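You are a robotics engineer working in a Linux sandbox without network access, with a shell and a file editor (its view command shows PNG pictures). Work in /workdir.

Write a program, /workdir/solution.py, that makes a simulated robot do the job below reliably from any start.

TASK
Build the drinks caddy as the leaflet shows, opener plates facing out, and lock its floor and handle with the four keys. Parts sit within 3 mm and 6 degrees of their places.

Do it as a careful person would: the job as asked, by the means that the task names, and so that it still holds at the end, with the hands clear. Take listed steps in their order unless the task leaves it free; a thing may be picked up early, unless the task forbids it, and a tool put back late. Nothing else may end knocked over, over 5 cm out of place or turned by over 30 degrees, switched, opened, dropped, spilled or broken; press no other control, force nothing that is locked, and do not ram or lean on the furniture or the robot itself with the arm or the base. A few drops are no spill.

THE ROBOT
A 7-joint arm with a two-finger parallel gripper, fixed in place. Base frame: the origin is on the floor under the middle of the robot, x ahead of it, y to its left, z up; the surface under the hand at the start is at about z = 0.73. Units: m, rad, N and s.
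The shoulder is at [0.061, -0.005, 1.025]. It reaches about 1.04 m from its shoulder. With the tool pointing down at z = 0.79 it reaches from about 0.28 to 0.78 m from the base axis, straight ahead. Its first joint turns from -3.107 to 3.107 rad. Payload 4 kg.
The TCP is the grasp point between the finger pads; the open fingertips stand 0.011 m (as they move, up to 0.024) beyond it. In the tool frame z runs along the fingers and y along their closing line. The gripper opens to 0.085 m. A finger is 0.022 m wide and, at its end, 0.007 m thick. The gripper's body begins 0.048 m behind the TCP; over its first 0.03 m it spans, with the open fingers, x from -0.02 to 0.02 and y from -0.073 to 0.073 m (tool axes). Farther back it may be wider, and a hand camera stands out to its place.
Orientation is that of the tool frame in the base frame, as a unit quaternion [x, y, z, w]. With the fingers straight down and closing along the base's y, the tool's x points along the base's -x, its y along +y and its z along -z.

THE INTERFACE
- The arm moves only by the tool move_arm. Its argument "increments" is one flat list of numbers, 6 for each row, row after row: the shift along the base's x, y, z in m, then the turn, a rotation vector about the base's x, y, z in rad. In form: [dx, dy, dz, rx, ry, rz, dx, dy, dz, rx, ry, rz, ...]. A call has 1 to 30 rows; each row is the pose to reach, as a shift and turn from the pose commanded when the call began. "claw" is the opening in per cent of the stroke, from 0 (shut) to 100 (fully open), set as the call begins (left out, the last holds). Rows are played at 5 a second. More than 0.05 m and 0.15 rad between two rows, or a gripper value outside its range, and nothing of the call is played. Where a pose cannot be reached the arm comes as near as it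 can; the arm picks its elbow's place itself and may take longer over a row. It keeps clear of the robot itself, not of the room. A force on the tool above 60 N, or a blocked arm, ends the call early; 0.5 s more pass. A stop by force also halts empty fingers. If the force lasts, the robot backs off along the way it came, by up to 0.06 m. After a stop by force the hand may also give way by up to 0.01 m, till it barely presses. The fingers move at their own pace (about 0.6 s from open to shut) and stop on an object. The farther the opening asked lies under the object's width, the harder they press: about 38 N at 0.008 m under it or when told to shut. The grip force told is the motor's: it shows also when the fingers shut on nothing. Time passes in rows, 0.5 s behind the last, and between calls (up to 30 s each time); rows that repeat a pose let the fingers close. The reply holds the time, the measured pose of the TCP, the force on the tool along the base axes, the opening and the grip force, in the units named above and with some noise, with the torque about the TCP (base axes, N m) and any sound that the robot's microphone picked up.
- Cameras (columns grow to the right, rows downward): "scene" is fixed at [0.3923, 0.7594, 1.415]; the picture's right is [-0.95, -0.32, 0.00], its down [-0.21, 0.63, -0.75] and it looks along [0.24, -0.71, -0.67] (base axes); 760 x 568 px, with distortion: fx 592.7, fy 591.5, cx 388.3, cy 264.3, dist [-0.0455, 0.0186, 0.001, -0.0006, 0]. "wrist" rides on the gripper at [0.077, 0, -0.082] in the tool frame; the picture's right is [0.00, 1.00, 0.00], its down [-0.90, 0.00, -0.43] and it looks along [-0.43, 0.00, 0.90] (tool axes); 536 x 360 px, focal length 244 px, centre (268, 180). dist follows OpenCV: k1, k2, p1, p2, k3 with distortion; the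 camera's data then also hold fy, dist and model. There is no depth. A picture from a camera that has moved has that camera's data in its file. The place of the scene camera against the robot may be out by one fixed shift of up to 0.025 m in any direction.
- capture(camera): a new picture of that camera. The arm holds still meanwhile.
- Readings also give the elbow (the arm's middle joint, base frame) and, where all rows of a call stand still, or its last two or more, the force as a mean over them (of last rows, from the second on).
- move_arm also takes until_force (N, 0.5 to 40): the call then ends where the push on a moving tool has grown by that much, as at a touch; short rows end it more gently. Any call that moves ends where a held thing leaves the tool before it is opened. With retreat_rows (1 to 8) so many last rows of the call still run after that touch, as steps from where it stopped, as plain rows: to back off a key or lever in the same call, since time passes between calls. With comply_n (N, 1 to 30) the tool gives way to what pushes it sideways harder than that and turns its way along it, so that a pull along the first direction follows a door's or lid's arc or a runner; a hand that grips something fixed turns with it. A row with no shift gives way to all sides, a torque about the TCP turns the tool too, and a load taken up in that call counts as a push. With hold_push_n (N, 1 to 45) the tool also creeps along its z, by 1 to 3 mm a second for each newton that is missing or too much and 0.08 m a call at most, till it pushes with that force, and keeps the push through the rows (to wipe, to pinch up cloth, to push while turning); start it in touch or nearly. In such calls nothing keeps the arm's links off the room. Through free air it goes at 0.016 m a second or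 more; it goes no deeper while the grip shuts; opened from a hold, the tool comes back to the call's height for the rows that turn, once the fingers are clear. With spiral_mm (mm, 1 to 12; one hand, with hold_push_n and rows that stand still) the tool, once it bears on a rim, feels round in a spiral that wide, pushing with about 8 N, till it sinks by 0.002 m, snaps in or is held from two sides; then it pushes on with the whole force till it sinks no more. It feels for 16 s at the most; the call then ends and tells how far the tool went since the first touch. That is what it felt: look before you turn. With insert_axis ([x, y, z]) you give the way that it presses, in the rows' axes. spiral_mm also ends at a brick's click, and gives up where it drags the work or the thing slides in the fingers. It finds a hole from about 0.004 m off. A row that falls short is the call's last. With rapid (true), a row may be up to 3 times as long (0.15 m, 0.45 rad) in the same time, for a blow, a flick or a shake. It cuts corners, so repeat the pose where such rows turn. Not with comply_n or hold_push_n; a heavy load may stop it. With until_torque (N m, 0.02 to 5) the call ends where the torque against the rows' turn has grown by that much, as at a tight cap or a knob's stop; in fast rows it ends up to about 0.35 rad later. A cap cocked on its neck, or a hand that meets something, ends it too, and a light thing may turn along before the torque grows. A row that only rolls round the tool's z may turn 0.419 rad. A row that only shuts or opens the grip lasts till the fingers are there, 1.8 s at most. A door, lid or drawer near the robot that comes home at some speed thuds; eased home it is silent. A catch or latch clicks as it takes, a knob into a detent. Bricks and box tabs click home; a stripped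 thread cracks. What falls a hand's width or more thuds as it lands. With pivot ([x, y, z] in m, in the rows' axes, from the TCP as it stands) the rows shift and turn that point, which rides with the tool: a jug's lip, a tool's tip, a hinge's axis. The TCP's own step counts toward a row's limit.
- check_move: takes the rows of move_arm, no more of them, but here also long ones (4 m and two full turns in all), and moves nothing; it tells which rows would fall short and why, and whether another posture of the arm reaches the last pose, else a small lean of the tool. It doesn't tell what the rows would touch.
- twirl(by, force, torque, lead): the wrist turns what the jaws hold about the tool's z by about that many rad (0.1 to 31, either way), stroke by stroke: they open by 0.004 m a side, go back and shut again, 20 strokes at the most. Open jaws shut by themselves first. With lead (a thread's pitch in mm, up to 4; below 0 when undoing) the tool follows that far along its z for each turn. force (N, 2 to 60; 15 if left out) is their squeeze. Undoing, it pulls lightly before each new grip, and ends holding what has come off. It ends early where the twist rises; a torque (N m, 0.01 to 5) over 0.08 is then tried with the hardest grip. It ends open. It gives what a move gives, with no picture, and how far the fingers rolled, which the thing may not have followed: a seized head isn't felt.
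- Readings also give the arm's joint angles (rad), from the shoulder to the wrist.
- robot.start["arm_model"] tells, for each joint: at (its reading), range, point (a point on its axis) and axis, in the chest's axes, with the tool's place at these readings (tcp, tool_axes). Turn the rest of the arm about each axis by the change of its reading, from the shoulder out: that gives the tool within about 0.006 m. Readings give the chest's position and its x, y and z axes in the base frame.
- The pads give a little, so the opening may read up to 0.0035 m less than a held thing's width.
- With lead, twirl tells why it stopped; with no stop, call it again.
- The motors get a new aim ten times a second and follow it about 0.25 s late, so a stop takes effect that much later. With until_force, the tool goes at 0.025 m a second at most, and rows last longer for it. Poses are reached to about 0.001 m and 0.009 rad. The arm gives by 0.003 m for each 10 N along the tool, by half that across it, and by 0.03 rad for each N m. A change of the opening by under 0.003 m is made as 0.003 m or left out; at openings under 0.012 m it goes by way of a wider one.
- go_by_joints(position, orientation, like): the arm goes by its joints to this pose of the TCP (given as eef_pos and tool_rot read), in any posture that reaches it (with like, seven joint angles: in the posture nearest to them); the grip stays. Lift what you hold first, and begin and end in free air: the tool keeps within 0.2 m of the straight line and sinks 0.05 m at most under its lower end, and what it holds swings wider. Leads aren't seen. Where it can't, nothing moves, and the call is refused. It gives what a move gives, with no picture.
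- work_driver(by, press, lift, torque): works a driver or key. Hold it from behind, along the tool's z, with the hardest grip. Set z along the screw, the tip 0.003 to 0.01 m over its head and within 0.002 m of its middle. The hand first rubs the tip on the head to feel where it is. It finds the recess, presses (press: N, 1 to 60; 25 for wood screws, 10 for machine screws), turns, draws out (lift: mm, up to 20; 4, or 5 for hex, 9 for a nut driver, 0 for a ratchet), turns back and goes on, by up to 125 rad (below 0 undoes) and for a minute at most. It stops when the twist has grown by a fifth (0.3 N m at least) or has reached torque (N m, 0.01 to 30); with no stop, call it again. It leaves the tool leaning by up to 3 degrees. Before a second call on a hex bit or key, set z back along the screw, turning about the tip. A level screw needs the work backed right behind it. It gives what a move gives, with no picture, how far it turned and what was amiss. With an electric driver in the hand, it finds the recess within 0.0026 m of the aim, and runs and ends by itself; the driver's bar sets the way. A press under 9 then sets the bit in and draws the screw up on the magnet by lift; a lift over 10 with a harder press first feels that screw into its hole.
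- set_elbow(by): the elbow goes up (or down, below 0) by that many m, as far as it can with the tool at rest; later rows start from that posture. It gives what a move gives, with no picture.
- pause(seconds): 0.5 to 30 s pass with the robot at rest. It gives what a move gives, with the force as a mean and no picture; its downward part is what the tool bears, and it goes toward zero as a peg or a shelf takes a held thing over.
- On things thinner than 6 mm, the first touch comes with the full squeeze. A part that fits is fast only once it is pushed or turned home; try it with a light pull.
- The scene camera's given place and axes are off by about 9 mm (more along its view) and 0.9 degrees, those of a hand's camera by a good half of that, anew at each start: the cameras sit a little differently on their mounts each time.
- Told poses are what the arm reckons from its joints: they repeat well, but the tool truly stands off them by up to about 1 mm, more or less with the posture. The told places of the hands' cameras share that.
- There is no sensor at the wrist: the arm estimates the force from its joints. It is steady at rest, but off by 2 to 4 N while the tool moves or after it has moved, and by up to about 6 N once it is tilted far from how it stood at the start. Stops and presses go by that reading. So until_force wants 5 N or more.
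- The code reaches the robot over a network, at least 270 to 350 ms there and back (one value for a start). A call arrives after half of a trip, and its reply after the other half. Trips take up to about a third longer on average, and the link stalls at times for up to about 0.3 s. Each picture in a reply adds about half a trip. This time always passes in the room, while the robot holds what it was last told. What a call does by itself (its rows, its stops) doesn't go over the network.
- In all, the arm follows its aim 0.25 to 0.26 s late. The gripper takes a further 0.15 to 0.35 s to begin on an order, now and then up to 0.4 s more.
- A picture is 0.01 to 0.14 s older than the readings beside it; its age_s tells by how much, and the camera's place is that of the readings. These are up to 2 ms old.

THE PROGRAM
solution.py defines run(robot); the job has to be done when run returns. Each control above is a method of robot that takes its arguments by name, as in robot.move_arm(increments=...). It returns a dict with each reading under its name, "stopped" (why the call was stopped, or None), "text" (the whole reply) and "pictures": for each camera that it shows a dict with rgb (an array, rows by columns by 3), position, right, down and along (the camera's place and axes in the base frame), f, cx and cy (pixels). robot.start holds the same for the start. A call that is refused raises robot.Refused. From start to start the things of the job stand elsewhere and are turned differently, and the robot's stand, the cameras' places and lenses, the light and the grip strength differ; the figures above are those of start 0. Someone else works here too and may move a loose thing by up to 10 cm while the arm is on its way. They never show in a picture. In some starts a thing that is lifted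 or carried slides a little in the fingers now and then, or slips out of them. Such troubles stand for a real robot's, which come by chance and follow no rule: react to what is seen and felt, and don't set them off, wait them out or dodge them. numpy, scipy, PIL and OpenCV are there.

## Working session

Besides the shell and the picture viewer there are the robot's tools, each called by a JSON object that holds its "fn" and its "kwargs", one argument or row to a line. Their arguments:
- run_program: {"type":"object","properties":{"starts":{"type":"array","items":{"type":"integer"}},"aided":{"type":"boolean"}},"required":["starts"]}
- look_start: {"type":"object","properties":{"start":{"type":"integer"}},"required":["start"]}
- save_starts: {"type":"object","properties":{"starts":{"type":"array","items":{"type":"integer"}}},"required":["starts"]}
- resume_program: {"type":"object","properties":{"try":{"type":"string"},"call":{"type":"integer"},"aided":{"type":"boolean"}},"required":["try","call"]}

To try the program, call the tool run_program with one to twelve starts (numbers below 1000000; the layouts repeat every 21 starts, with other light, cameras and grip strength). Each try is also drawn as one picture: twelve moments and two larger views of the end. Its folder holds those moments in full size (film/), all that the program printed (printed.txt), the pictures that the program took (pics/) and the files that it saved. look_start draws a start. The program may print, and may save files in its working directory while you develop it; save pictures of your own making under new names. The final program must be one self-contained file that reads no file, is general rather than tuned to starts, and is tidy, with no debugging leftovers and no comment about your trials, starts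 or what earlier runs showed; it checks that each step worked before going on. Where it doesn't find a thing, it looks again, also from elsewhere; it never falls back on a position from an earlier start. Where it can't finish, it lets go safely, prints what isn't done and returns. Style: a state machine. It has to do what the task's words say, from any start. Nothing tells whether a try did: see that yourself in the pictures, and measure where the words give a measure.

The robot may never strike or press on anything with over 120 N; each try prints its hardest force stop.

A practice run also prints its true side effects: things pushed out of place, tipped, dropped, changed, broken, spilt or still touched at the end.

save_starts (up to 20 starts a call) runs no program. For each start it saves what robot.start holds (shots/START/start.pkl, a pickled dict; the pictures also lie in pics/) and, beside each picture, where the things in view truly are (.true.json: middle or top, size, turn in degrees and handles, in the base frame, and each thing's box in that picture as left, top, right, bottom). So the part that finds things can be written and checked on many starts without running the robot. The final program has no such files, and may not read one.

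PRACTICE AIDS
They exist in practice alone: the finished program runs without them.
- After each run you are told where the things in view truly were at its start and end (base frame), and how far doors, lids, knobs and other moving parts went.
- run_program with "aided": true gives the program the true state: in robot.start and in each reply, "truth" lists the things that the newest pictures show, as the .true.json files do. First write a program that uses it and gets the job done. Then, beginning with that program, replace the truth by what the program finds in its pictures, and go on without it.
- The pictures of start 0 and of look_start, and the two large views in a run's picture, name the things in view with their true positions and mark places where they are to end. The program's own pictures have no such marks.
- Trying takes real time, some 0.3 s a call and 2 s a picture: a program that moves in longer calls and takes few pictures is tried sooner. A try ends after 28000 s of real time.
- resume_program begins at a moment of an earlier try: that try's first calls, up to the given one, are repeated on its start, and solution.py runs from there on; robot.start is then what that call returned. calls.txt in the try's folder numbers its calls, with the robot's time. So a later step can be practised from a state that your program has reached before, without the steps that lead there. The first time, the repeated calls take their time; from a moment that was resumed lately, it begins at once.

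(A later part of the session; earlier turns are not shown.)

```bash
cd /workdir; cat src/a_geometry.py
```

```text
from contextlib import suppress
from copy import copy
from functools import lru_cache, partial

import cv2
import numpy as np
from scipy.ndimage import gaussian_filter1d
from scipy.spatial import ConvexHull
from scipy.spatial.transform import Rotation

MM = 0.001
DEG = np.pi / 180
TABLE = 0.73


# ---------------------------------------------------------------- poses

def turn(vector):
    return Rotation.from_rotvec(vector).as_matrix()


def pose(position=(0, 0, 0), rotation=None):
    out = np.eye(4)
    out[:3, 3] = position
    if rotation is not None:
        out[:3, :3] = rotation
    return out


def shift(x=0.0, y=0.0, z=0.0):
    """A translation given in millimetres."""
    return pose((x * MM, y * MM, z * MM))


def spin(x=0.0, y=0.0, z=0.0):
    """A rotation vector given in degrees."""
    return pose(rotation=turn(np.array([x, y, z]) * DEG))


def on_table(x, y, yaw):
    return pose((x, y, TABLE), turn([0, 0, yaw]))


def inv(a):
    return pose(-a[:3, :3].T @ a[:3, 3], a[:3, :3].T)


def apply(a, points):
    return np.asarray(points) @ a[:3, :3].T + a[:3, 3]


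def from_step(step):
    return pose(step[:3], turn(step[3:6]))


def to_step(a):
    return np.r_[a[:3, 3], Rotation.from_matrix(a[:3, :3]).as_rotvec()]


def step_between(a, b):
    """Shift and turn, in base axes, that lead from pose a to pose b."""
    return np.r_[b[:3, 3] - a[:3, 3], Rotation.from_matrix(b[:3, :3] @ a[:3, :3].T).as_rotvec()]


def stepped(a, step):
    return pose(a[:3, 3] + step[:3], turn(step[3:]) @ a[:3, :3])


def apart(a, b):
    """Distance in millimetres and angle in degrees between two poses."""
    step = step_between(a, b)
    return np.linalg.norm(step[:3]) / MM, np.linalg.norm(step[3:]) / DEG


def heading(a):
    return np.arctan2(a[1, 0], a[0, 0])


def levelled(a, height=TABLE):
    """The upright pose at a given height that is nearest to a."""
    return pose((a[0, 3], a[1, 3], height), turn([0, 0, heading(a)]))


def wrap(angle):
    return (angle + np.pi) % (2 * np.pi) - np.pi


def between(a, b, length, angle):
    """Evenly spaced poses after a, up to and including b."""
    step = step_between(a, b)
    count = int(np.ceil(max(np.linalg.norm(step[:3]) / length, np.linalg.norm(step[3:]) / angle, 1)))
    return [stepped(a, step * (k + 1) / count) for k in range(count)]


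# ---------------------------------------------------------------- shapes

def rectangle(u0, u1, v0, v1):
    return [(u0, v0), (u1, v0), (u1, v1), (u0, v1)]


def mirrored(half):
    """A whole outline from its right half, which is listed from bottom to top."""
    return list(half) + [(-u, v) for u, v in half[::-1]]


class Shape:
    """Convex solids for hiding and collisions, and the edges that a camera can see.

    Outlines are in millimetres, counter-clockwise in the two axes that follow `axis`."""

    def __init__(self):
        self.solids, self.edges = [], []

    @staticmethod
    def _lift(axis, flat, height):
        return np.roll(np.r_[height, flat], axis)

    def solid(self, axis, outline, low, high, spacing=7.0):
        ring = cv2.convexHull(np.array(outline, np.float32))[:, 0].astype(float)
        up = self._lift(axis, (0, 0), 1.0)
        planes, points = [np.r_[up, high * MM], np.r_[-up, -low * MM]], []
        for a, b in zip(ring, np.roll(ring, -1, 0)):
            normal = np.array([b[1] - a[1], a[0] - b[0]]) / np.linalg.norm(b - a)
            planes.append(np.r_[self._lift(axis, normal, 0), normal @ a * MM])
            for p, q in (((a, low), (b, low)), ((a, high), (b, high)), ((a, low), (a, high))):
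                p, q = self._lift(axis, *p), self._lift(axis, *q)
                points.append(np.linspace(p, q, int(np.linalg.norm(q - p) / spacing) + 2) * MM)
        self.solids.append((np.array(planes), np.vstack(points)))
        return self

    def edge(self, a, b, face, other):
        self.edges.append((np.array(a) * MM, np.array(b) * MM, face, other))
        return self

    def rim(self, axis, outline, low, high, faces=(-1, 1), corners=True):
        """The edges of an extruded outline; a clockwise outline is a hole."""
        ring = np.array(outline, float)
        up = self._lift(axis, (0, 0), 1.0)
        runs = np.roll(ring, -1, 0) - ring
        normals = [self._lift(axis, np.array([r[1], -r[0]]) / np.linalg.norm(r), 0) for r in runs]
        for k, a in enumerate(ring):
            for face in faces:
                level = high if face > 0 else low
                self.edge(self._lift(axis, a, level), self._lift(axis, a + runs[k], level), face * up, normals[k])
            bend = np.cross(normals[k - 1], normals[k]) @ up
            if corners and bend > 0.25:
                self.edge(self._lift(axis, a, low), self._lift(axis, a, high), normals[k - 1], normals[k])
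        return self

    def hole(self, axis, outline, low, high):
        return self.rim(axis, outline[::-1], low, high, corners=False)

    def block(self, axis, outline, low, high):
        return self.solid(axis, outline, low, high).rim(axis, outline, low, high)


def floor_shape():
    """Origin on the table under the middle; x runs along the tenons."""
    shape = Shape().solid(2, rectangle(-68, 68, -80, 80), 12, 24).solid(2, rectangle(-112, 112, -25, 25), 12, 24)
    shape.solid(2, rectangle(-62, 62, -76, 76), 0, 12)
    shape.rim(2, mirrored([(68, -80), (68, -25), (112, -25), (112, 25), (68, 25), (68, 80)]), 12, 24)
    for x in (-92.5, 92.5):
        shape.hole(2, rectangle(x - 6.1, x + 6.1, -6.1, 6.1), 12, 24)
    return shape


def end_shape():
    """Origin in the middle of the foot; the opener plate faces +x, the grooves -x."""
    peak = [(64, 100), (28, 201), (20, 212)]
    shape = Shape().solid(0, rectangle(-80, 80, 0, 100), -9, 9).solid(0, mirrored(peak), -9, 9)
    shape.solid(0, rectangle(-17, 17, 116, 150), 9, 11.5)
    shape.rim(0, mirrored([(80, 0), (80, 100)] + peak), -9, 9)
    shape.hole(0, rectangle(-13.7, 13.7, 172.3, 191.7), -9, 9)
    return shape


def board_shape(thickness, half):
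    """A standing board: x across its faces, y along it, origin in the middle of its foot."""
    length, height = np.max(half, 0)
    shape = Shape().solid(0, rectangle(-length, length, 0, height), -thickness / 2, thickness / 2)
    return shape.rim(0, mirrored(half), -thickness / 2, thickness / 2)


def handle_shape():
    shape = Shape().block(2, rectangle(-112, 112, -13, 13), 0, 18)
    for x in (-92.5, 92.5):
        shape.hole(2, rectangle(x - 6.1, x + 6.1, -6.1, 6.1), 0, 18)
    return shape


def key_shape():
    """Origin at the tip of the shank; the head is long in y."""
    shape = Shape().solid(0, rectangle(-14, 14, 22, 42), -5.5, 5.5, 4).solid(0, rectangle(-5.5, 5.5, 0, 22), -5.5, 5.5, 4)
    shape.rim(0, rectangle(-14, 14, 22, 42), -5.5, 5.5)
    for x in (-1, 1):
        for y in (-1, 1):
            shape.edge((5.5 * x, 5.5 * y, 2), (5.5 * x, 5.5 * y, 22), np.array([x, 0, 0]), np.array([0, y, 0]))
    return shape


def key_block_shape():
    shape = Shape().block(2, rectangle(-88, 88, -18, 18), 0, 24)
    for x in (-66, -22, 22, 66):
        shape.hole(2, rectangle(x - 6.3, x + 6.3, -6.3, 6.3), 0, 24)
    return shape


def leaflet_shape():
    """Origin in the middle of the lower edge; the sheet leans back toward +x."""
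    shape = Shape().solid(1, [(0, 0), (265, 186), (0, 193)], -210, 210, 12)
    face, back = np.array([-0.819, 0, 0.574]), np.array([0.819, 0, -0.574])
    corners = [(0, -210, 0), (0, 210, 0), (186, 210, 265), (186, -210, 265)]
    for a, b in zip(corners, corners[1:] + corners[:1]):
        shape.edge(a, b, face, back)
    return shape


SHAPES = {
    "floor": floor_shape(),
    "end": end_shape(),
    "side": board_shape(8, [(75, 0), (75, 72), (3.5, 72), (3.5, 48)]),
    "cross divider": board_shape(6, [(67.5, 0), (67.5, 24), (76.5, 24), (76.5, 0), (84, 0), (84, 48), (3.5, 48), (3.5, 24)]),
    "short divider": board_shape(6, [(3.5, 24), (3.5, 0), (67, 0), (67, 48)]),
    "handle": handle_shape(),
    "key": key_shape(),
    "rack": Shape().block(2, rectangle(-73.5, 73.5, -55, 55), 0, 26),
    "key block": key_block_shape(),
    "leaflet": leaflet_shape(),
}
RACK_SLOTS = {"end": shift(-52, 0, 8), "side": shift(4, 0, 8), "divider": shift(56, 0, 8)}


def resting(kind, *turns):
    """The poses in which a part rests on the table, over the origin: upright, then after each of some turns."""
    points = np.vstack([points for _, points in SHAPES[kind].solids])
    poses = [np.eye(4)]
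    for turned in turns:
        low, high = apply(turned, points).min(0), apply(turned, points).max(0)
        poses.append(pose(-np.r_[(low + high)[:2] / 2, low[2]]) @ turned)
    return poses


BOARDS = ("side", "cross divider", "short divider")
RESTS = {kind: resting(kind) for kind in SHAPES}
RESTS.update({kind: resting(kind, spin(x=90), spin(y=90)) for kind in BOARDS})
RESTS.update({"handle": resting("handle", spin(y=90), spin(x=90)), "key": resting("key", spin(x=90), spin(y=90), spin(x=180))})
HALF_TURN = spin(z=180)


def flips(kind):
    """The turns that leave a part the same."""
    return [np.eye(4)] + [HALF_TURN] * (kind not in ("end", "floor"))


def nearest_rest(thing):
    """The number of the rest that a thing is nearest to, and that rest's pose."""
    rests = [(k, rest @ flip) for k, rest in enumerate(RESTS[thing.kind]) for flip in flips(thing.kind)]
    return max(rests, key=lambda rest: rest[1][2, :3] @ thing.place[2, :3])


def settled(thing):
    """The pose in which a thing comes to rest on the table."""
    rest = nearest_rest(thing)[1]
    return levelled(thing.place @ inv(rest)) @ rest


class Thing:
    def __init__(self, kind, place, shape=None):
        self.kind, self.place, self.shape = kind, place, shape or SHAPES[kind]
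        self.parkings = 0


class Solids:
    """The convex solids of several things, gathered in one frame."""

    def __init__(self, things):
        self.planes, self.points = [], []
        for thing in things:
            for planes, points in thing.shape.solids:
                normals = planes[:, :3] @ thing.place[:3, :3].T
                self.planes.append(np.c_[normals, planes[:, 3] + normals @ thing.place[:3, 3]])
                self.points.append(apply(thing.place, points))
        self.cloud = np.vstack(self.points + [np.zeros((0, 3))])
        self.low = np.array([p.min(0) for p in self.points]).reshape(-1, 3)
        self.high = np.array([p.max(0) for p in self.points]).reshape(-1, 3)

    def hide(self, points, eye, grow):
        """Which points lie behind a solid, seen from the eye."""
        if not self.planes or not len(points):
            return np.zeros(len(points), bool)
        planes = np.vstack(self.planes)
        first = np.cumsum([0] + [len(p) for p in self.planes[:-1]])
        height = points @ planes[:, :3].T - planes[:, 3] - grow
        slope = (eye - points) @ planes[:, :3].T
        slope[np.abs(slope) < 1e-9] = 1e-9
        cross = -height / slope
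        enter = np.maximum.reduceat(np.where(slope < 0, cross, 0), first, 1)
        leave = np.minimum.reduceat(np.where(slope > 0, cross, 1), first, 1)
        return (np.maximum(enter, 0) < np.minimum(leave, 1)).any(1)

    def gap(self, other, place, reach=0.02):
        """The least distance, up to `reach`, to another set of solids that stands at `place`."""
        best = reach
        if not self.planes:
            return best
        middle = apply(place, (other.low + other.high) / 2)
        half = (other.high - other.low) / 2 @ np.abs(place[:3, :3]).T
        spread = np.maximum(self.low[:, None] - (middle + half), (middle - half) - self.high[:, None]).max(2)
        back = inv(place)
        for i, k in zip(*np.nonzero(spread < reach)):
            if spread[i, k] < best:
                for planes, points in ((self.planes[i], apply(place, other.points[k])),
                                       (other.planes[k], apply(back, self.points[i]))):
                    best = min(best, (points @ planes[:, :3].T - planes[:, 3]).max(1).min())
        return best


# ---------------------------------------------------------------- the hand

FULL_OPENING = 85.2
OCTAGON = np.array([(np.cos(a), np.sin(a)) for a in (np.arange(8) + 0.5) * np.pi / 4]) * 1.08
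CAMERA_MOUNT = pose((0.0769, 0, -0.0803), turn([0, -25.5 * DEG, 0]) @ turn([0, 0, np.pi / 2]))


def finger_swing(opening):
    """How far the finger links are swung in, and how far the tips stand beyond the TCP (mm)."""
    out = 37 - (FULL_OPENING - opening) / 2
    return np.arcsin(37 / 57.5) - np.arcsin(out / 57.5), np.sqrt(57.5 ** 2 - out ** 2) - 33


def finger_shape(opening):
    swing, tip = finger_swing(opening)
    half = opening / 2
    knuckle = (30.6 + 31.5 * np.cos(swing) + 4.1 * np.sin(swing), -83.5 + 31.5 * np.sin(swing) - 4.1 * np.cos(swing))
    shape = Shape()
    for side in (-1, 1):
        def sided(outline):
            return np.array(outline) * (side, 1)

        def links(pivots):
            return sided(np.vstack([np.array(p) + 6.3 * OCTAGON for p in pivots]))

        shape.solid(0, sided(rectangle(half, half + 7, tip - 38, tip)), -11, 11, 4)
        shape.solid(0, sided(rectangle(half + 6, half + 14, tip - 38, tip - 8)), -11, 11, 5)
        shape.solid(0, links([(half + 7.5, tip - 42), (half + 25.5, tip - 46), knuckle, (30.6, -83.5)]), -14, 14)
        shape.solid(0, links([(half + 7.5, tip - 44.5), (13.2, -77.5)]), -19.5, 19.5)
    shape.solid(0, [(-22, -63), (22, -63), (40, -82), (40, -100), (-40, -100), (-40, -82)], -20, 20)
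    for side in (-1, 1):
        inner, ahead, back = np.array([0, -side, 0]), np.array([0, 0, 1]), np.array([-1, 0, 0])
        shape.edge((-10, side * half, tip), (10, side * half, tip), inner, ahead)
        shape.edge((-11, side * half, tip - 2), (-11, side * half, tip - 30), inner, back)
        shape.edge((11, side * (half + 0.5), tip), (11, side * (half + 6), tip), -back, ahead)
    return shape


def hand_shape(opening):
    shape = finger_shape(opening)
    shape.solid(2, 39 * OCTAGON, -190, -96, 10).solid(2, 48 * OCTAGON, -350, -190, 20)
    shape.solid(2, rectangle(-55, -33, -18, 18), -124, -83)
    shape.solid(1, [(-90, 63), (-80, 90), (-108, 102), (-135, 40), (-124, 38)], -16, 16)
    shape.solid(2, rectangle(35, 80, -49, 49), -168, -135, 10)
    return shape


def grasp(point, toward, tilt, roll=0.0, opening=28.0):
    """The tool's pose over an upright part, with the middle of the fingertips at `point` (mm).

    The camera stands toward the bearing `toward`; `tilt` swings the fingertips to the camera's
    side and `roll` swings them along the closing line (all in degrees)."""
    return (shift(*point) @ spin(z=toward) @ spin(y=-tilt) @ spin(x=180 + roll)
            @ shift(z=-finger_swing(opening)[1]))
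```

```bash
cd /workdir; cat src/d_plan.py
```

```text
# ---------------------------------------------------------------- grips and seats

ENOUGH, PLENTY = 3.0, 9.0
SILL = 172.5


class Grip:
    """A way to hold a part. `cost` tells, in millimetres of clearance, how much less it is liked."""

    def __init__(self, width, point, toward, tilt=0, roll=0, cost=0.0, spare=18, approach=40.0, frame=np.eye(4)):
        self.width, self.cost, self.approach = width, cost, approach
        self.wide, self.loose = round(width + spare), round(width + 9)
        self.tool = frame @ grasp(point, toward, tilt, roll, width)


def key_grip(tilt, cost):
    """Across the head, with the pads set outward so that they stay off the end."""
    lean = abs(tilt) * DEG
    return Grip(28, (11 * np.cos(lean) - 4, 0, 23.5 + 11 * np.sin(lean)), 0, tilt, cost=cost, spare=14)


END_GRIPS = [Grip(18, (0, 0, 165), toward, tilt, cost=abs(tilt) / 5, approach=60)
             for toward in (90, -90) for tilt in (0, 10, 20, -10)]
SIDE_GRIPS = [Grip(8, (0, along * sense, 48), 90 * sense, tilt, cost=abs(tilt) / 5 + abs(along - 16) / 8)
              for sense in (1, -1) for along in (16, 28, 0) for tilt in (0, 12, -10)]
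CROSS_GRIPS = [Grip(6, (0, along * sense, 29), 90 * sense, tilt, cost=abs(tilt) / 5 + abs(along - 22) / 8)
               for sense in (1, -1) for along in (22, 0) for tilt in (0, 12, 24)]
SHORT_GRIPS = [Grip(6, (0, along * sense, 36), 90 * sense, tilt, cost=abs(along - 20) / 4)
               for sense in (1, -1) for along, tilt in ((20, 12), (20, 9), (25, 15))]
LOW_KEY_GRIPS = [key_grip(tilt, cost) for tilt, cost in ((-27, 0), (-24, 0.5), (-31, 0.5))]
HIGH_KEY_GRIPS = [key_grip(tilt, abs(tilt + 10) / 8) for tilt in (-10, 0, -20, -30)]
THREAD_GRIPS = [Grip(26, (-26, 0, 1.5 + 11 * np.sin(tilt * DEG)), 0, tilt, cost=(44 - tilt) / 8, spare=12)
                for tilt in (44, 34, 24)]
PUSH_GRIPS = [Grip(26, (50, 0, 5), 0, tilt, spare=12) for tilt in (18, 10)]
CENTRE_GRIPS = [Grip(26, (0, 0, 5), toward, 10, spare=12) for toward in (0, 180)]
DRAG_GRIPS = [Grip(50, (along, 0, 8), toward, tilt, cost=abs(tilt) / 5, spare=14)
              for along in (98, -98) for toward in (0, 180) for tilt in (0, -15, 15)]
PARK_GRIPS = {
    "key": [Grip(width, (0, 0, height), toward, tilt, cost=abs(tilt) / 8 + toward / 90 + (height - 24) / 4, spare=14)
            for width, toward in ((28, 0), (11, 90)) for tilt in (0, -18, 18, -32, 32) for height in (24, 31)],
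    "handle": [Grip(26, (along, 0, 7.5), 0, 0, roll, cost=abs(roll) / 4 + abs(along) / 30, spare=12)
               for along in (0, 40, -40) for roll in (0, 8, -8, 14, -14)],
}
SEAT_GRIPS = {"key": LOW_KEY_GRIPS, "handle": THREAD_GRIPS, "side": SIDE_GRIPS, "cross divider": CROSS_GRIPS,
              "short divider": SHORT_GRIPS}


def next_rest(kind, rest):
    """The rest that is a quarter turn nearer to upright."""
    return 0 if (kind, rest) == ("key", 2) else rest - 1


@lru_cache(maxsize=None)
def turning_grips(kind, rest):
    """Grips across the axis about which a fallen part turns to its next rest; the hand leans before and after."""
    grips, then = [], RESTS[kind][next_rest(kind, rest)][2]
    for up in [(RESTS[kind][rest] @ flip)[2] for flip in flips(kind)]:
        frame = pose(rotation=np.c_[then[:3], np.cross(up[:3], then[:3]), up[:3]])
        points = apply(inv(frame), SHAPES[kind].solids[0][1]) / MM
        low, high = points.min(0), points.max(0)
        middle = np.maximum((low + high) / 2, high - (30, np.inf, 30))
        for tilt in (45, 35, 55):
            sin, cos = np.sin(tilt * DEG), np.cos(tilt * DEG)
            lowest = (1.5 + 11 * cos - then[3] / MM, -np.inf, 1.5 + 11 * sin - up[3] / MM)
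            tip = np.maximum(middle - 8 * np.array([sin, 0, cos]), lowest)
            grips += [Grip(high[1] - low[1], tip, toward, tilt * sense, cost=abs(tilt - 45) / 6, spare=12, frame=frame)
                      for toward, sense in ((0, -1), (180, 1))]
    return grips


@lru_cache(maxsize=None)
def shifting_grips(kind, rest):
    """Grips from above for a fallen part that first has to go to a better spot."""
    size = np.ptp(apply(RESTS[kind][rest], body(kind).cloud), axis=0) / MM
    return [Grip(size[axis], (0, 0, max(1.5 + 11 * np.sin(abs(tilt) * DEG), size[2] - 35)), toward, tilt,
                 cost=abs(tilt) / 8 + size[axis] / 20, spare=12, frame=inv(RESTS[kind][rest]))
            for axis, toward in ((1, 0), (1, 180), (0, 90), (0, -90)) if size[axis] < 75 for tilt in (0, 20, -20)]


def straight(first, last, pace):
    """Rows of an insertion. Each gives the depth, two sideways offsets (mm) and a pitch (degrees)."""
    return [(depth, 0, 0, 0) for depth in np.linspace(first, last, int(np.ceil(abs(last - first) / pace)) + 1)[1:]]


def swaying(first, mouth, last, across, along):
    """Rows that go slowly and in circles through the mouth of an opening."""
    share = np.linspace(0, 1, 46)
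    size, angle = np.interp(share, (0, 0.15, 0.5, 0.9, 1), (0, 0.6, 1, 1, 0)), share * 10 * np.pi
    circles = zip(mouth - 1.5 + 6 * share, across * size * np.cos(angle), along * size * np.sin(angle), 0 * share)
    return straight(first, mouth - 1.5, 2) + list(circles) + straight(mouth + 4.5, last, 2)


def creeping(first, last, radius=1.4):
    """A slow advance in circles that swell and shrink, so that an end that leans along is set free again."""
    swells = int(np.ceil(abs(last - first) / 5))
    share = np.linspace(0, 1, 27 * swells + 1)[1:]
    size, angle = radius * np.abs(np.sin(share * swells * np.pi)), share * swells * 7.5 * np.pi
    return list(zip(first + (last - first) * share, size * np.cos(angle), size * np.sin(angle), 0 * share))


def corner_by_corner():
    """A side goes in pitched: one corner finds its groove, and is pushed deep into it while the other finds its own."""
    rows = swaying(0, 5, 10, 2.5, 0) + swaying(10, 15.4, 30, 2.5, 0)
    return [(depth, across, np.interp(depth, (0, 2, 10, 13.5, 20, 26), (0, 3, 3, -2.5, -2.5, 0)),
             np.interp(depth, (0, 1.5, 22, 30), (0, 4, 4, 0))) for depth, across, _, _ in rows]


class Seat:
    """A part's way home: its poses in the caddy's frame, of which the last two bound the insertion.

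    `stages` hold the rows that take the part through each opening on that last stretch."""

    def __init__(self, name, kind, manner, home, steps, grips, side=1, stages=()):
        self.name, self.kind, self.manner, self.grips, self.stages = name, kind, manner, grips, stages
        self.mirror = np.eye(4) if side > 0 else HALF_TURN
        self.home = self.mirror @ home
        self.way = [self.mirror @ step @ home for step in steps]


def end_askew(hand, depth, aside, angle):
    """An end whose mortise has its leading wall (on the side `hand`) at `depth` and `aside` of the tenon's flank."""
    return shift(depth, hand * (25 + aside)) @ spin(z=hand * angle) @ shift(9, -hand * 25.5)


def end_seat(name, side, hand):
    outside = end_askew(hand, 117, 3.5, 9) @ shift(-77)
    seat = Seat(name, "end", "slide", shift(77), [raised(outside, 32), outside, shift()], END_GRIPS, side)
    seat.hand = hand
    return seat


def table_seat(kind, place, grips):
    return Seat(f"{kind}'s spot on the table", kind, "park", place, [shift(z=32), shift()], grips)


def leaflet_steps():
    """The leaflet's steps in order; each lists the seats of which one is to be filled."""
    home, along = shift(), spin(z=90)
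    sides = {"left": 1, "right": -1}
    key_way = [shift(14, 0, 38), shift(0, 0, 26), home]
    nose_down = shift(-77, 0, SILL + 9.6) @ spin(y=2) @ shift(z=-9)
    steps = [[end_seat(f"{name} end", side, hand) for hand in (1, -1)] for name, side in sides.items()]
    steps += [[Seat(f"{name} floor key", "key", "press", shift(92.5, 0, 2), key_way, LOW_KEY_GRIPS, side,
                    [swaying(0, 4, 15, 0.5, 2.2)])] for name, side in sides.items()]
    steps += [[Seat(f"{name} side", "side", "lower", shift(0, 72, 24) @ along, [shift(z=96), shift(z=86), home],
                    SIDE_GRIPS, side, [corner_by_corner()])] for name, side in (("far", -1), ("near", 1))]
    halving = [swaying(0, 4, 15, 2.1, 2.1), swaying(15, 28, 34, 2.1, 2.1)]
    steps.append([Seat("cross divider", "cross divider", "lower", shift(z=48), [shift(z=66), shift(z=52), home],
                       CROSS_GRIPS, 1, halving)])
    steps.append([Seat("short divider", "short divider", "drop", shift(z=48) @ along,
                       [shift(z=64) @ spin(z=askew), shift(z=52), shift(z=18)], SHORT_GRIPS, 1, halving)
                  for askew in (20, -20)])
    steps.append([Seat("handle's first end", "handle", "thread", shift(-77, 0, SILL),
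                       [nose_down @ shift(x) @ shift(77, 0, -SILL) for x in (-140, -125, 0)], THREAD_GRIPS, side) for side in (1, -1)])
    steps.append([Seat("handle", "handle", "push", shift(z=SILL), [shift(x, 0, 0.6) for x in (-77, -48, 0)], PUSH_GRIPS, side)
                  for side in (1, -1)])
    centring = [Seat("handle's middle", "handle", "centre", shift(z=SILL), [home, home], CENTRE_GRIPS)]
    for name, side in sides.items():
        steps += [centring, [Seat(f"{name} handle key", "key", "lower", shift(93, 0, SILL - 4), key_way, HIGH_KEY_GRIPS, side,
                                  [swaying(0, 4, 15, 1.9, 1.9)])]]
    return steps + [centring]


@lru_cache(maxsize=None)
def body(kind):
    return Solids([Thing(kind, np.eye(4))])


def pick_margin(space, place, grip, least=-np.inf):
    tools = [place @ grip.tool, raised(place @ grip.tool, grip.approach)]
    margin = min(reach_margin(tools[0]) + 2, reach_margin(tools[1]) + 8)
    return margin if margin < least else min(margin, space.sweep(bare_hand(grip.wide), tools, least))


def put_margin(space, kind, way, grip, least=-np.inf):
    tools = [place @ grip.tool for place in way]
    margin = min(reach_margin(tool) for tool in tools)
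    if margin < least:
        return margin
    margin = min([margin] + [space.far.gap(body(kind), place) / MM for place in way])
    return margin if margin < least else min(margin, space.sweep(bare_hand(grip.loose), tools, least))


class Errand:
    """One part, taken with one grip (from its other side if `flip` is a half turn) to one seat."""

    def __init__(self, part, flip, grip, seat, merit=0.0):
        self.part, self.flip, self.grip, self.seat, self.merit = part, flip, grip, seat, merit


def space_to_pick(part, things, built):
    """The space around a part; the hand may come close to the caddy where the part is in it."""
    inside = Solids(built).gap(body(part.kind), part.place) < 5 * MM
    return Space([t for t in things if t is not part], [t for t in built if inside and t is not part])


def best_errand(parts, seats, frame, things, built, enough=ENOUGH):
    """The errand with the most room for the hand, or None if none has enough."""
    best = None
    for part in parts:
        putting = Space([t for t in things if t is not part], [t for t in built if t is not part])
        picking = space_to_pick(part, things, built)
        for seat in seats:
            way = [frame @ place for place in seat.way]
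            for grip in sorted(seat.grips, key=lambda g: g.cost):
                least = max(enough, best.merit + grip.cost) if best else enough
                put = min(put_margin(putting, part.kind, way, grip, least), PLENTY) if least < PLENTY else 0
                for flip in flips(part.kind) if put > least else []:
                    place = part.place @ flip
                    if seat.manner == "push" and max(apart(place, way[0])) > 70:
                        continue
                    margin = min(put, pick_margin(picking, place, grip, least))
                    twists = sum(abs(attitude(p @ grip.tool)[2]) for p in (place, way[-1]))
                    merit = margin - grip.cost - 0.2 * twists
                    if margin > enough and (best is None or merit > best.merit):
                        best = Errand(part, flip, grip, seat, merit)
    return best


# ---------------------------------------------------------------- what to do next

WORK_ZONE = Shape().solid(2, rectangle(-165, 165, -86, 86), 0, 60)


class Bench:
    """What stands where on the table, and which steps of the leaflet are left."""

    def __init__(self):
        self.steps = leaflet_steps()
        self.things, self.built = [], []
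        self.ground, self.site = None, None

    @property
    def frame(self):
        return self.built[0].place

    def others(self, *things):
        return [t for t in self.things if t not in things]

    def fitted(self, kind):
        return [t for t in self.built if t.kind == kind]

    def riders(self):
        """The handle and its keys, which can slide together in the ends."""
        return [t for t in self.built if t.place[2, 3] > TABLE + 0.1]

    def seated(self, seat, place):
        """A pose of a seat in the base frame; the handle's keys go with the handle, which can slide."""
        slack = [t.place[:2, 3] - self.frame[:2, 3] for t in self.fitted("handle") if seat.kind == "key"]
        return pose(np.r_[sum(slack, np.zeros(2)), 0]) @ self.frame @ place

    def loose(self, *kinds):
        return [t for t in self.things if t.kind in kinds and t not in self.built]

    def next_errand(self):
        """Stands up what has fallen, clears the work zone, draws the floor to a good site, then follows the leaflet."""
        if len(self.built) > 1:
            self.site = self.frame
        elif self.site is None:
            self.site = self._pick_site()
        return self._righting() or self._clearing() or self._dragging() or self._building()

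    def _righting(self):
        for part in self.loose(*SEAT_GRIPS):
            rest = nearest_rest(part)[0]
            if not rest:
                continue
            for enough in (ENOUGH, 0.5, -3):
                errand = (self._parking(part, next_rest(part.kind, rest), turning_grips(part.kind, rest), max(enough, 0.5))
                          or self._parking(part, rest, shifting_grips(part.kind, rest), enough))
                if errand:
                    return errand
            raise Trouble(f"there is no way to stand the fallen {part.kind} up")
        return None

    def _clearing(self):
        for part in self.loose(*PARK_GRIPS):
            grips = THREAD_GRIPS if part.kind == "handle" else PARK_GRIPS["key"]
            if part.parkings < 3 and not self._well_placed(part, part.place, self._finished_space(part), grips, ENOUGH):
                errand = self._parking(part, 0, PARK_GRIPS[part.kind])
                if errand:
                    return errand
        return None

    def _dragging(self):
        if max(apart(self.frame, self.site)) < 4:
            return None
        errand = self._drag_to(self.site, self.things)
        if errand is None:
            raise Trouble("there is no room to draw the floor to its site")
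        return errand

    def _building(self):
        seats = self.steps[0]
        kind = seats[0].kind
        parts = self.fitted(kind) if seats[0].manner in ("push", "centre") else self.loose(kind)
        if kind in ("end", "side") and parts:
            parts = [min(parts, key=lambda t: apart(t.place, self.frame @ seats[0].home)[0])]
        errand = best_errand(parts, seats, self.frame, self.things, self.built)
        for part in parts:
            if errand is None and part in self.loose(*PARK_GRIPS) and not self._takers(part, seats[0].grips):
                errand = self._parking(part, 0, PARK_GRIPS[kind])
        errand = errand or best_errand(parts, seats, self.frame, self.things, self.built, 0.5)
        if errand is None:
            raise Trouble(f"there is no way to bring the {seats[0].name} to its place")
        return errand

    def _drag_to(self, site, things):
        steps = [inv(self.frame) @ p for p in [self.frame] + between(self.frame, site, 0.02, 0.1)]
        seat = Seat("floor's site", "floor", "drag", shift(), steps, DRAG_GRIPS)
        return best_errand(self.built, [seat], self.frame, things, self.built)

    def _pick_site(self):
        """The nearest place for the floor at which every step is in reach and has room."""
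        fixed = [t for t in self.things if t.kind not in PARK_GRIPS or not self._takers(t, PARK_GRIPS[t.kind])]
        spread = np.arange(-90, 91, 15)
        moves = sorted(((x, y, yaw) for x in spread for y in spread for yaw in (0, -7, 7, -14, 14)),
                       key=lambda m: np.hypot(m[0], m[1]) + 3 * abs(m[2]))
        for need in (ENOUGH + 2.5, ENOUGH + 0.5):
            for x, y, yaw in moves:
                site = shift(x, y) @ self.frame @ spin(z=yaw)
                if self._workable(site, fixed, need) and (not (x or y or yaw) or self._drag_to(site, fixed)):
                    return site
        raise Trouble("there is no place with room to build the caddy")

    def _workable(self, site, fixed, need):
        """Tries each step against reach and the things that stay; the caddy itself leaves room for the hand."""
        for seats in self.steps[2:4] + self.steps[:2] + self.steps[4:]:
            around = [t for t in fixed if t.kind not in ("floor", "end", seats[0].kind)]
            space = Space(around)
            for frame in [site] + [site @ shift(-6)] * (seats is self.steps[1]):
                if not any(put_margin(space, seat.kind, [frame @ p for p in seat.way], grip, need) >= need
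                           for seat in seats for grip in seat.grips):
                    return False
        return True

    def _finished_space(self, part):
        """The space around a loose part once the caddy stands."""
        caddy = [Thing("floor", self.site)] + [Thing(s[0].kind, self.site @ s[0].home) for s in leaflet_steps()[:8]]
        return Space(caddy + self.others(part, *self.built))

    def _well_placed(self, part, place, space, grips, need):
        """Whether a part is out of the work zone, and can be taken when its turn comes."""
        zones = Solids([Thing("zone", p, WORK_ZONE) for p in (self.site, self.frame)])
        return zones.gap(body(part.kind), place) / MM > need + 2 and any(
            pick_margin(space, place @ flip, grip, need) > need for grip in grips for flip in flips(part.kind))

    def _spots(self, part, rest=0):
        """Bare places on the table, the nearest first."""
        around, spots = Solids(self.others(part)), self.ground.spots
        for x, y in spots[np.argsort(np.linalg.norm(spots - part.place[:2, 3], axis=1))]:
            for yaw in np.arctan2(y, x) + np.array([0, 90, 180, -90, 45, -45, 135, -135]) * DEG:
                place = on_table(x, y, yaw) @ RESTS[part.kind][rest]
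                if self.ground.bare(part.kind, place) and around.gap(body(part.kind), place) > 15 * MM:
                    yield place

    def _takers(self, part, grips, enough=ENOUGH):
        """Those of some grips with which a part can be taken from where it is."""
        space = space_to_pick(part, self.things, self.built)
        return [g for g in grips if any(pick_margin(space, part.place @ flip, g, enough) > enough for flip in flips(part.kind))]

    def _parking(self, part, rest, grips, enough=ENOUGH):
        """An errand that puts a part down in some rest, at a spot from which it can be taken on."""
        grips, space = self._takers(part, grips, enough), self._finished_space(part)
        later = turning_grips(part.kind, rest) if rest else SEAT_GRIPS[part.kind]
        for need in (PLENTY, ENOUGH + 2) if grips else ():
            for place in self._spots(part, rest):
                if self._well_placed(part, place, space, later, need):
                    seats = [table_seat(part.kind, inv(self.frame) @ place, grips)]
                    errand = best_errand([part], seats, self.frame, self.things, self.built, enough)
                    if errand and self._room_for(part, place, errand.grip):
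                        return errand
        return None

    def _room_for(self, part, place, grip):
        return put_margin(Space(self.others(part)), part.kind, [raised(place, 32), place], grip, ENOUGH + 2) > ENOUGH + 2

    def resting_spot(self, part, rest, grips):
        """A place to stand a held part, with room for the hand at each of some grips."""
        for place in self._spots(part, rest):
            if all(self._room_for(part, place, grip) for grip in grips):
                return place
        raise Trouble(f"there is no room to put the {part.kind} down")
```

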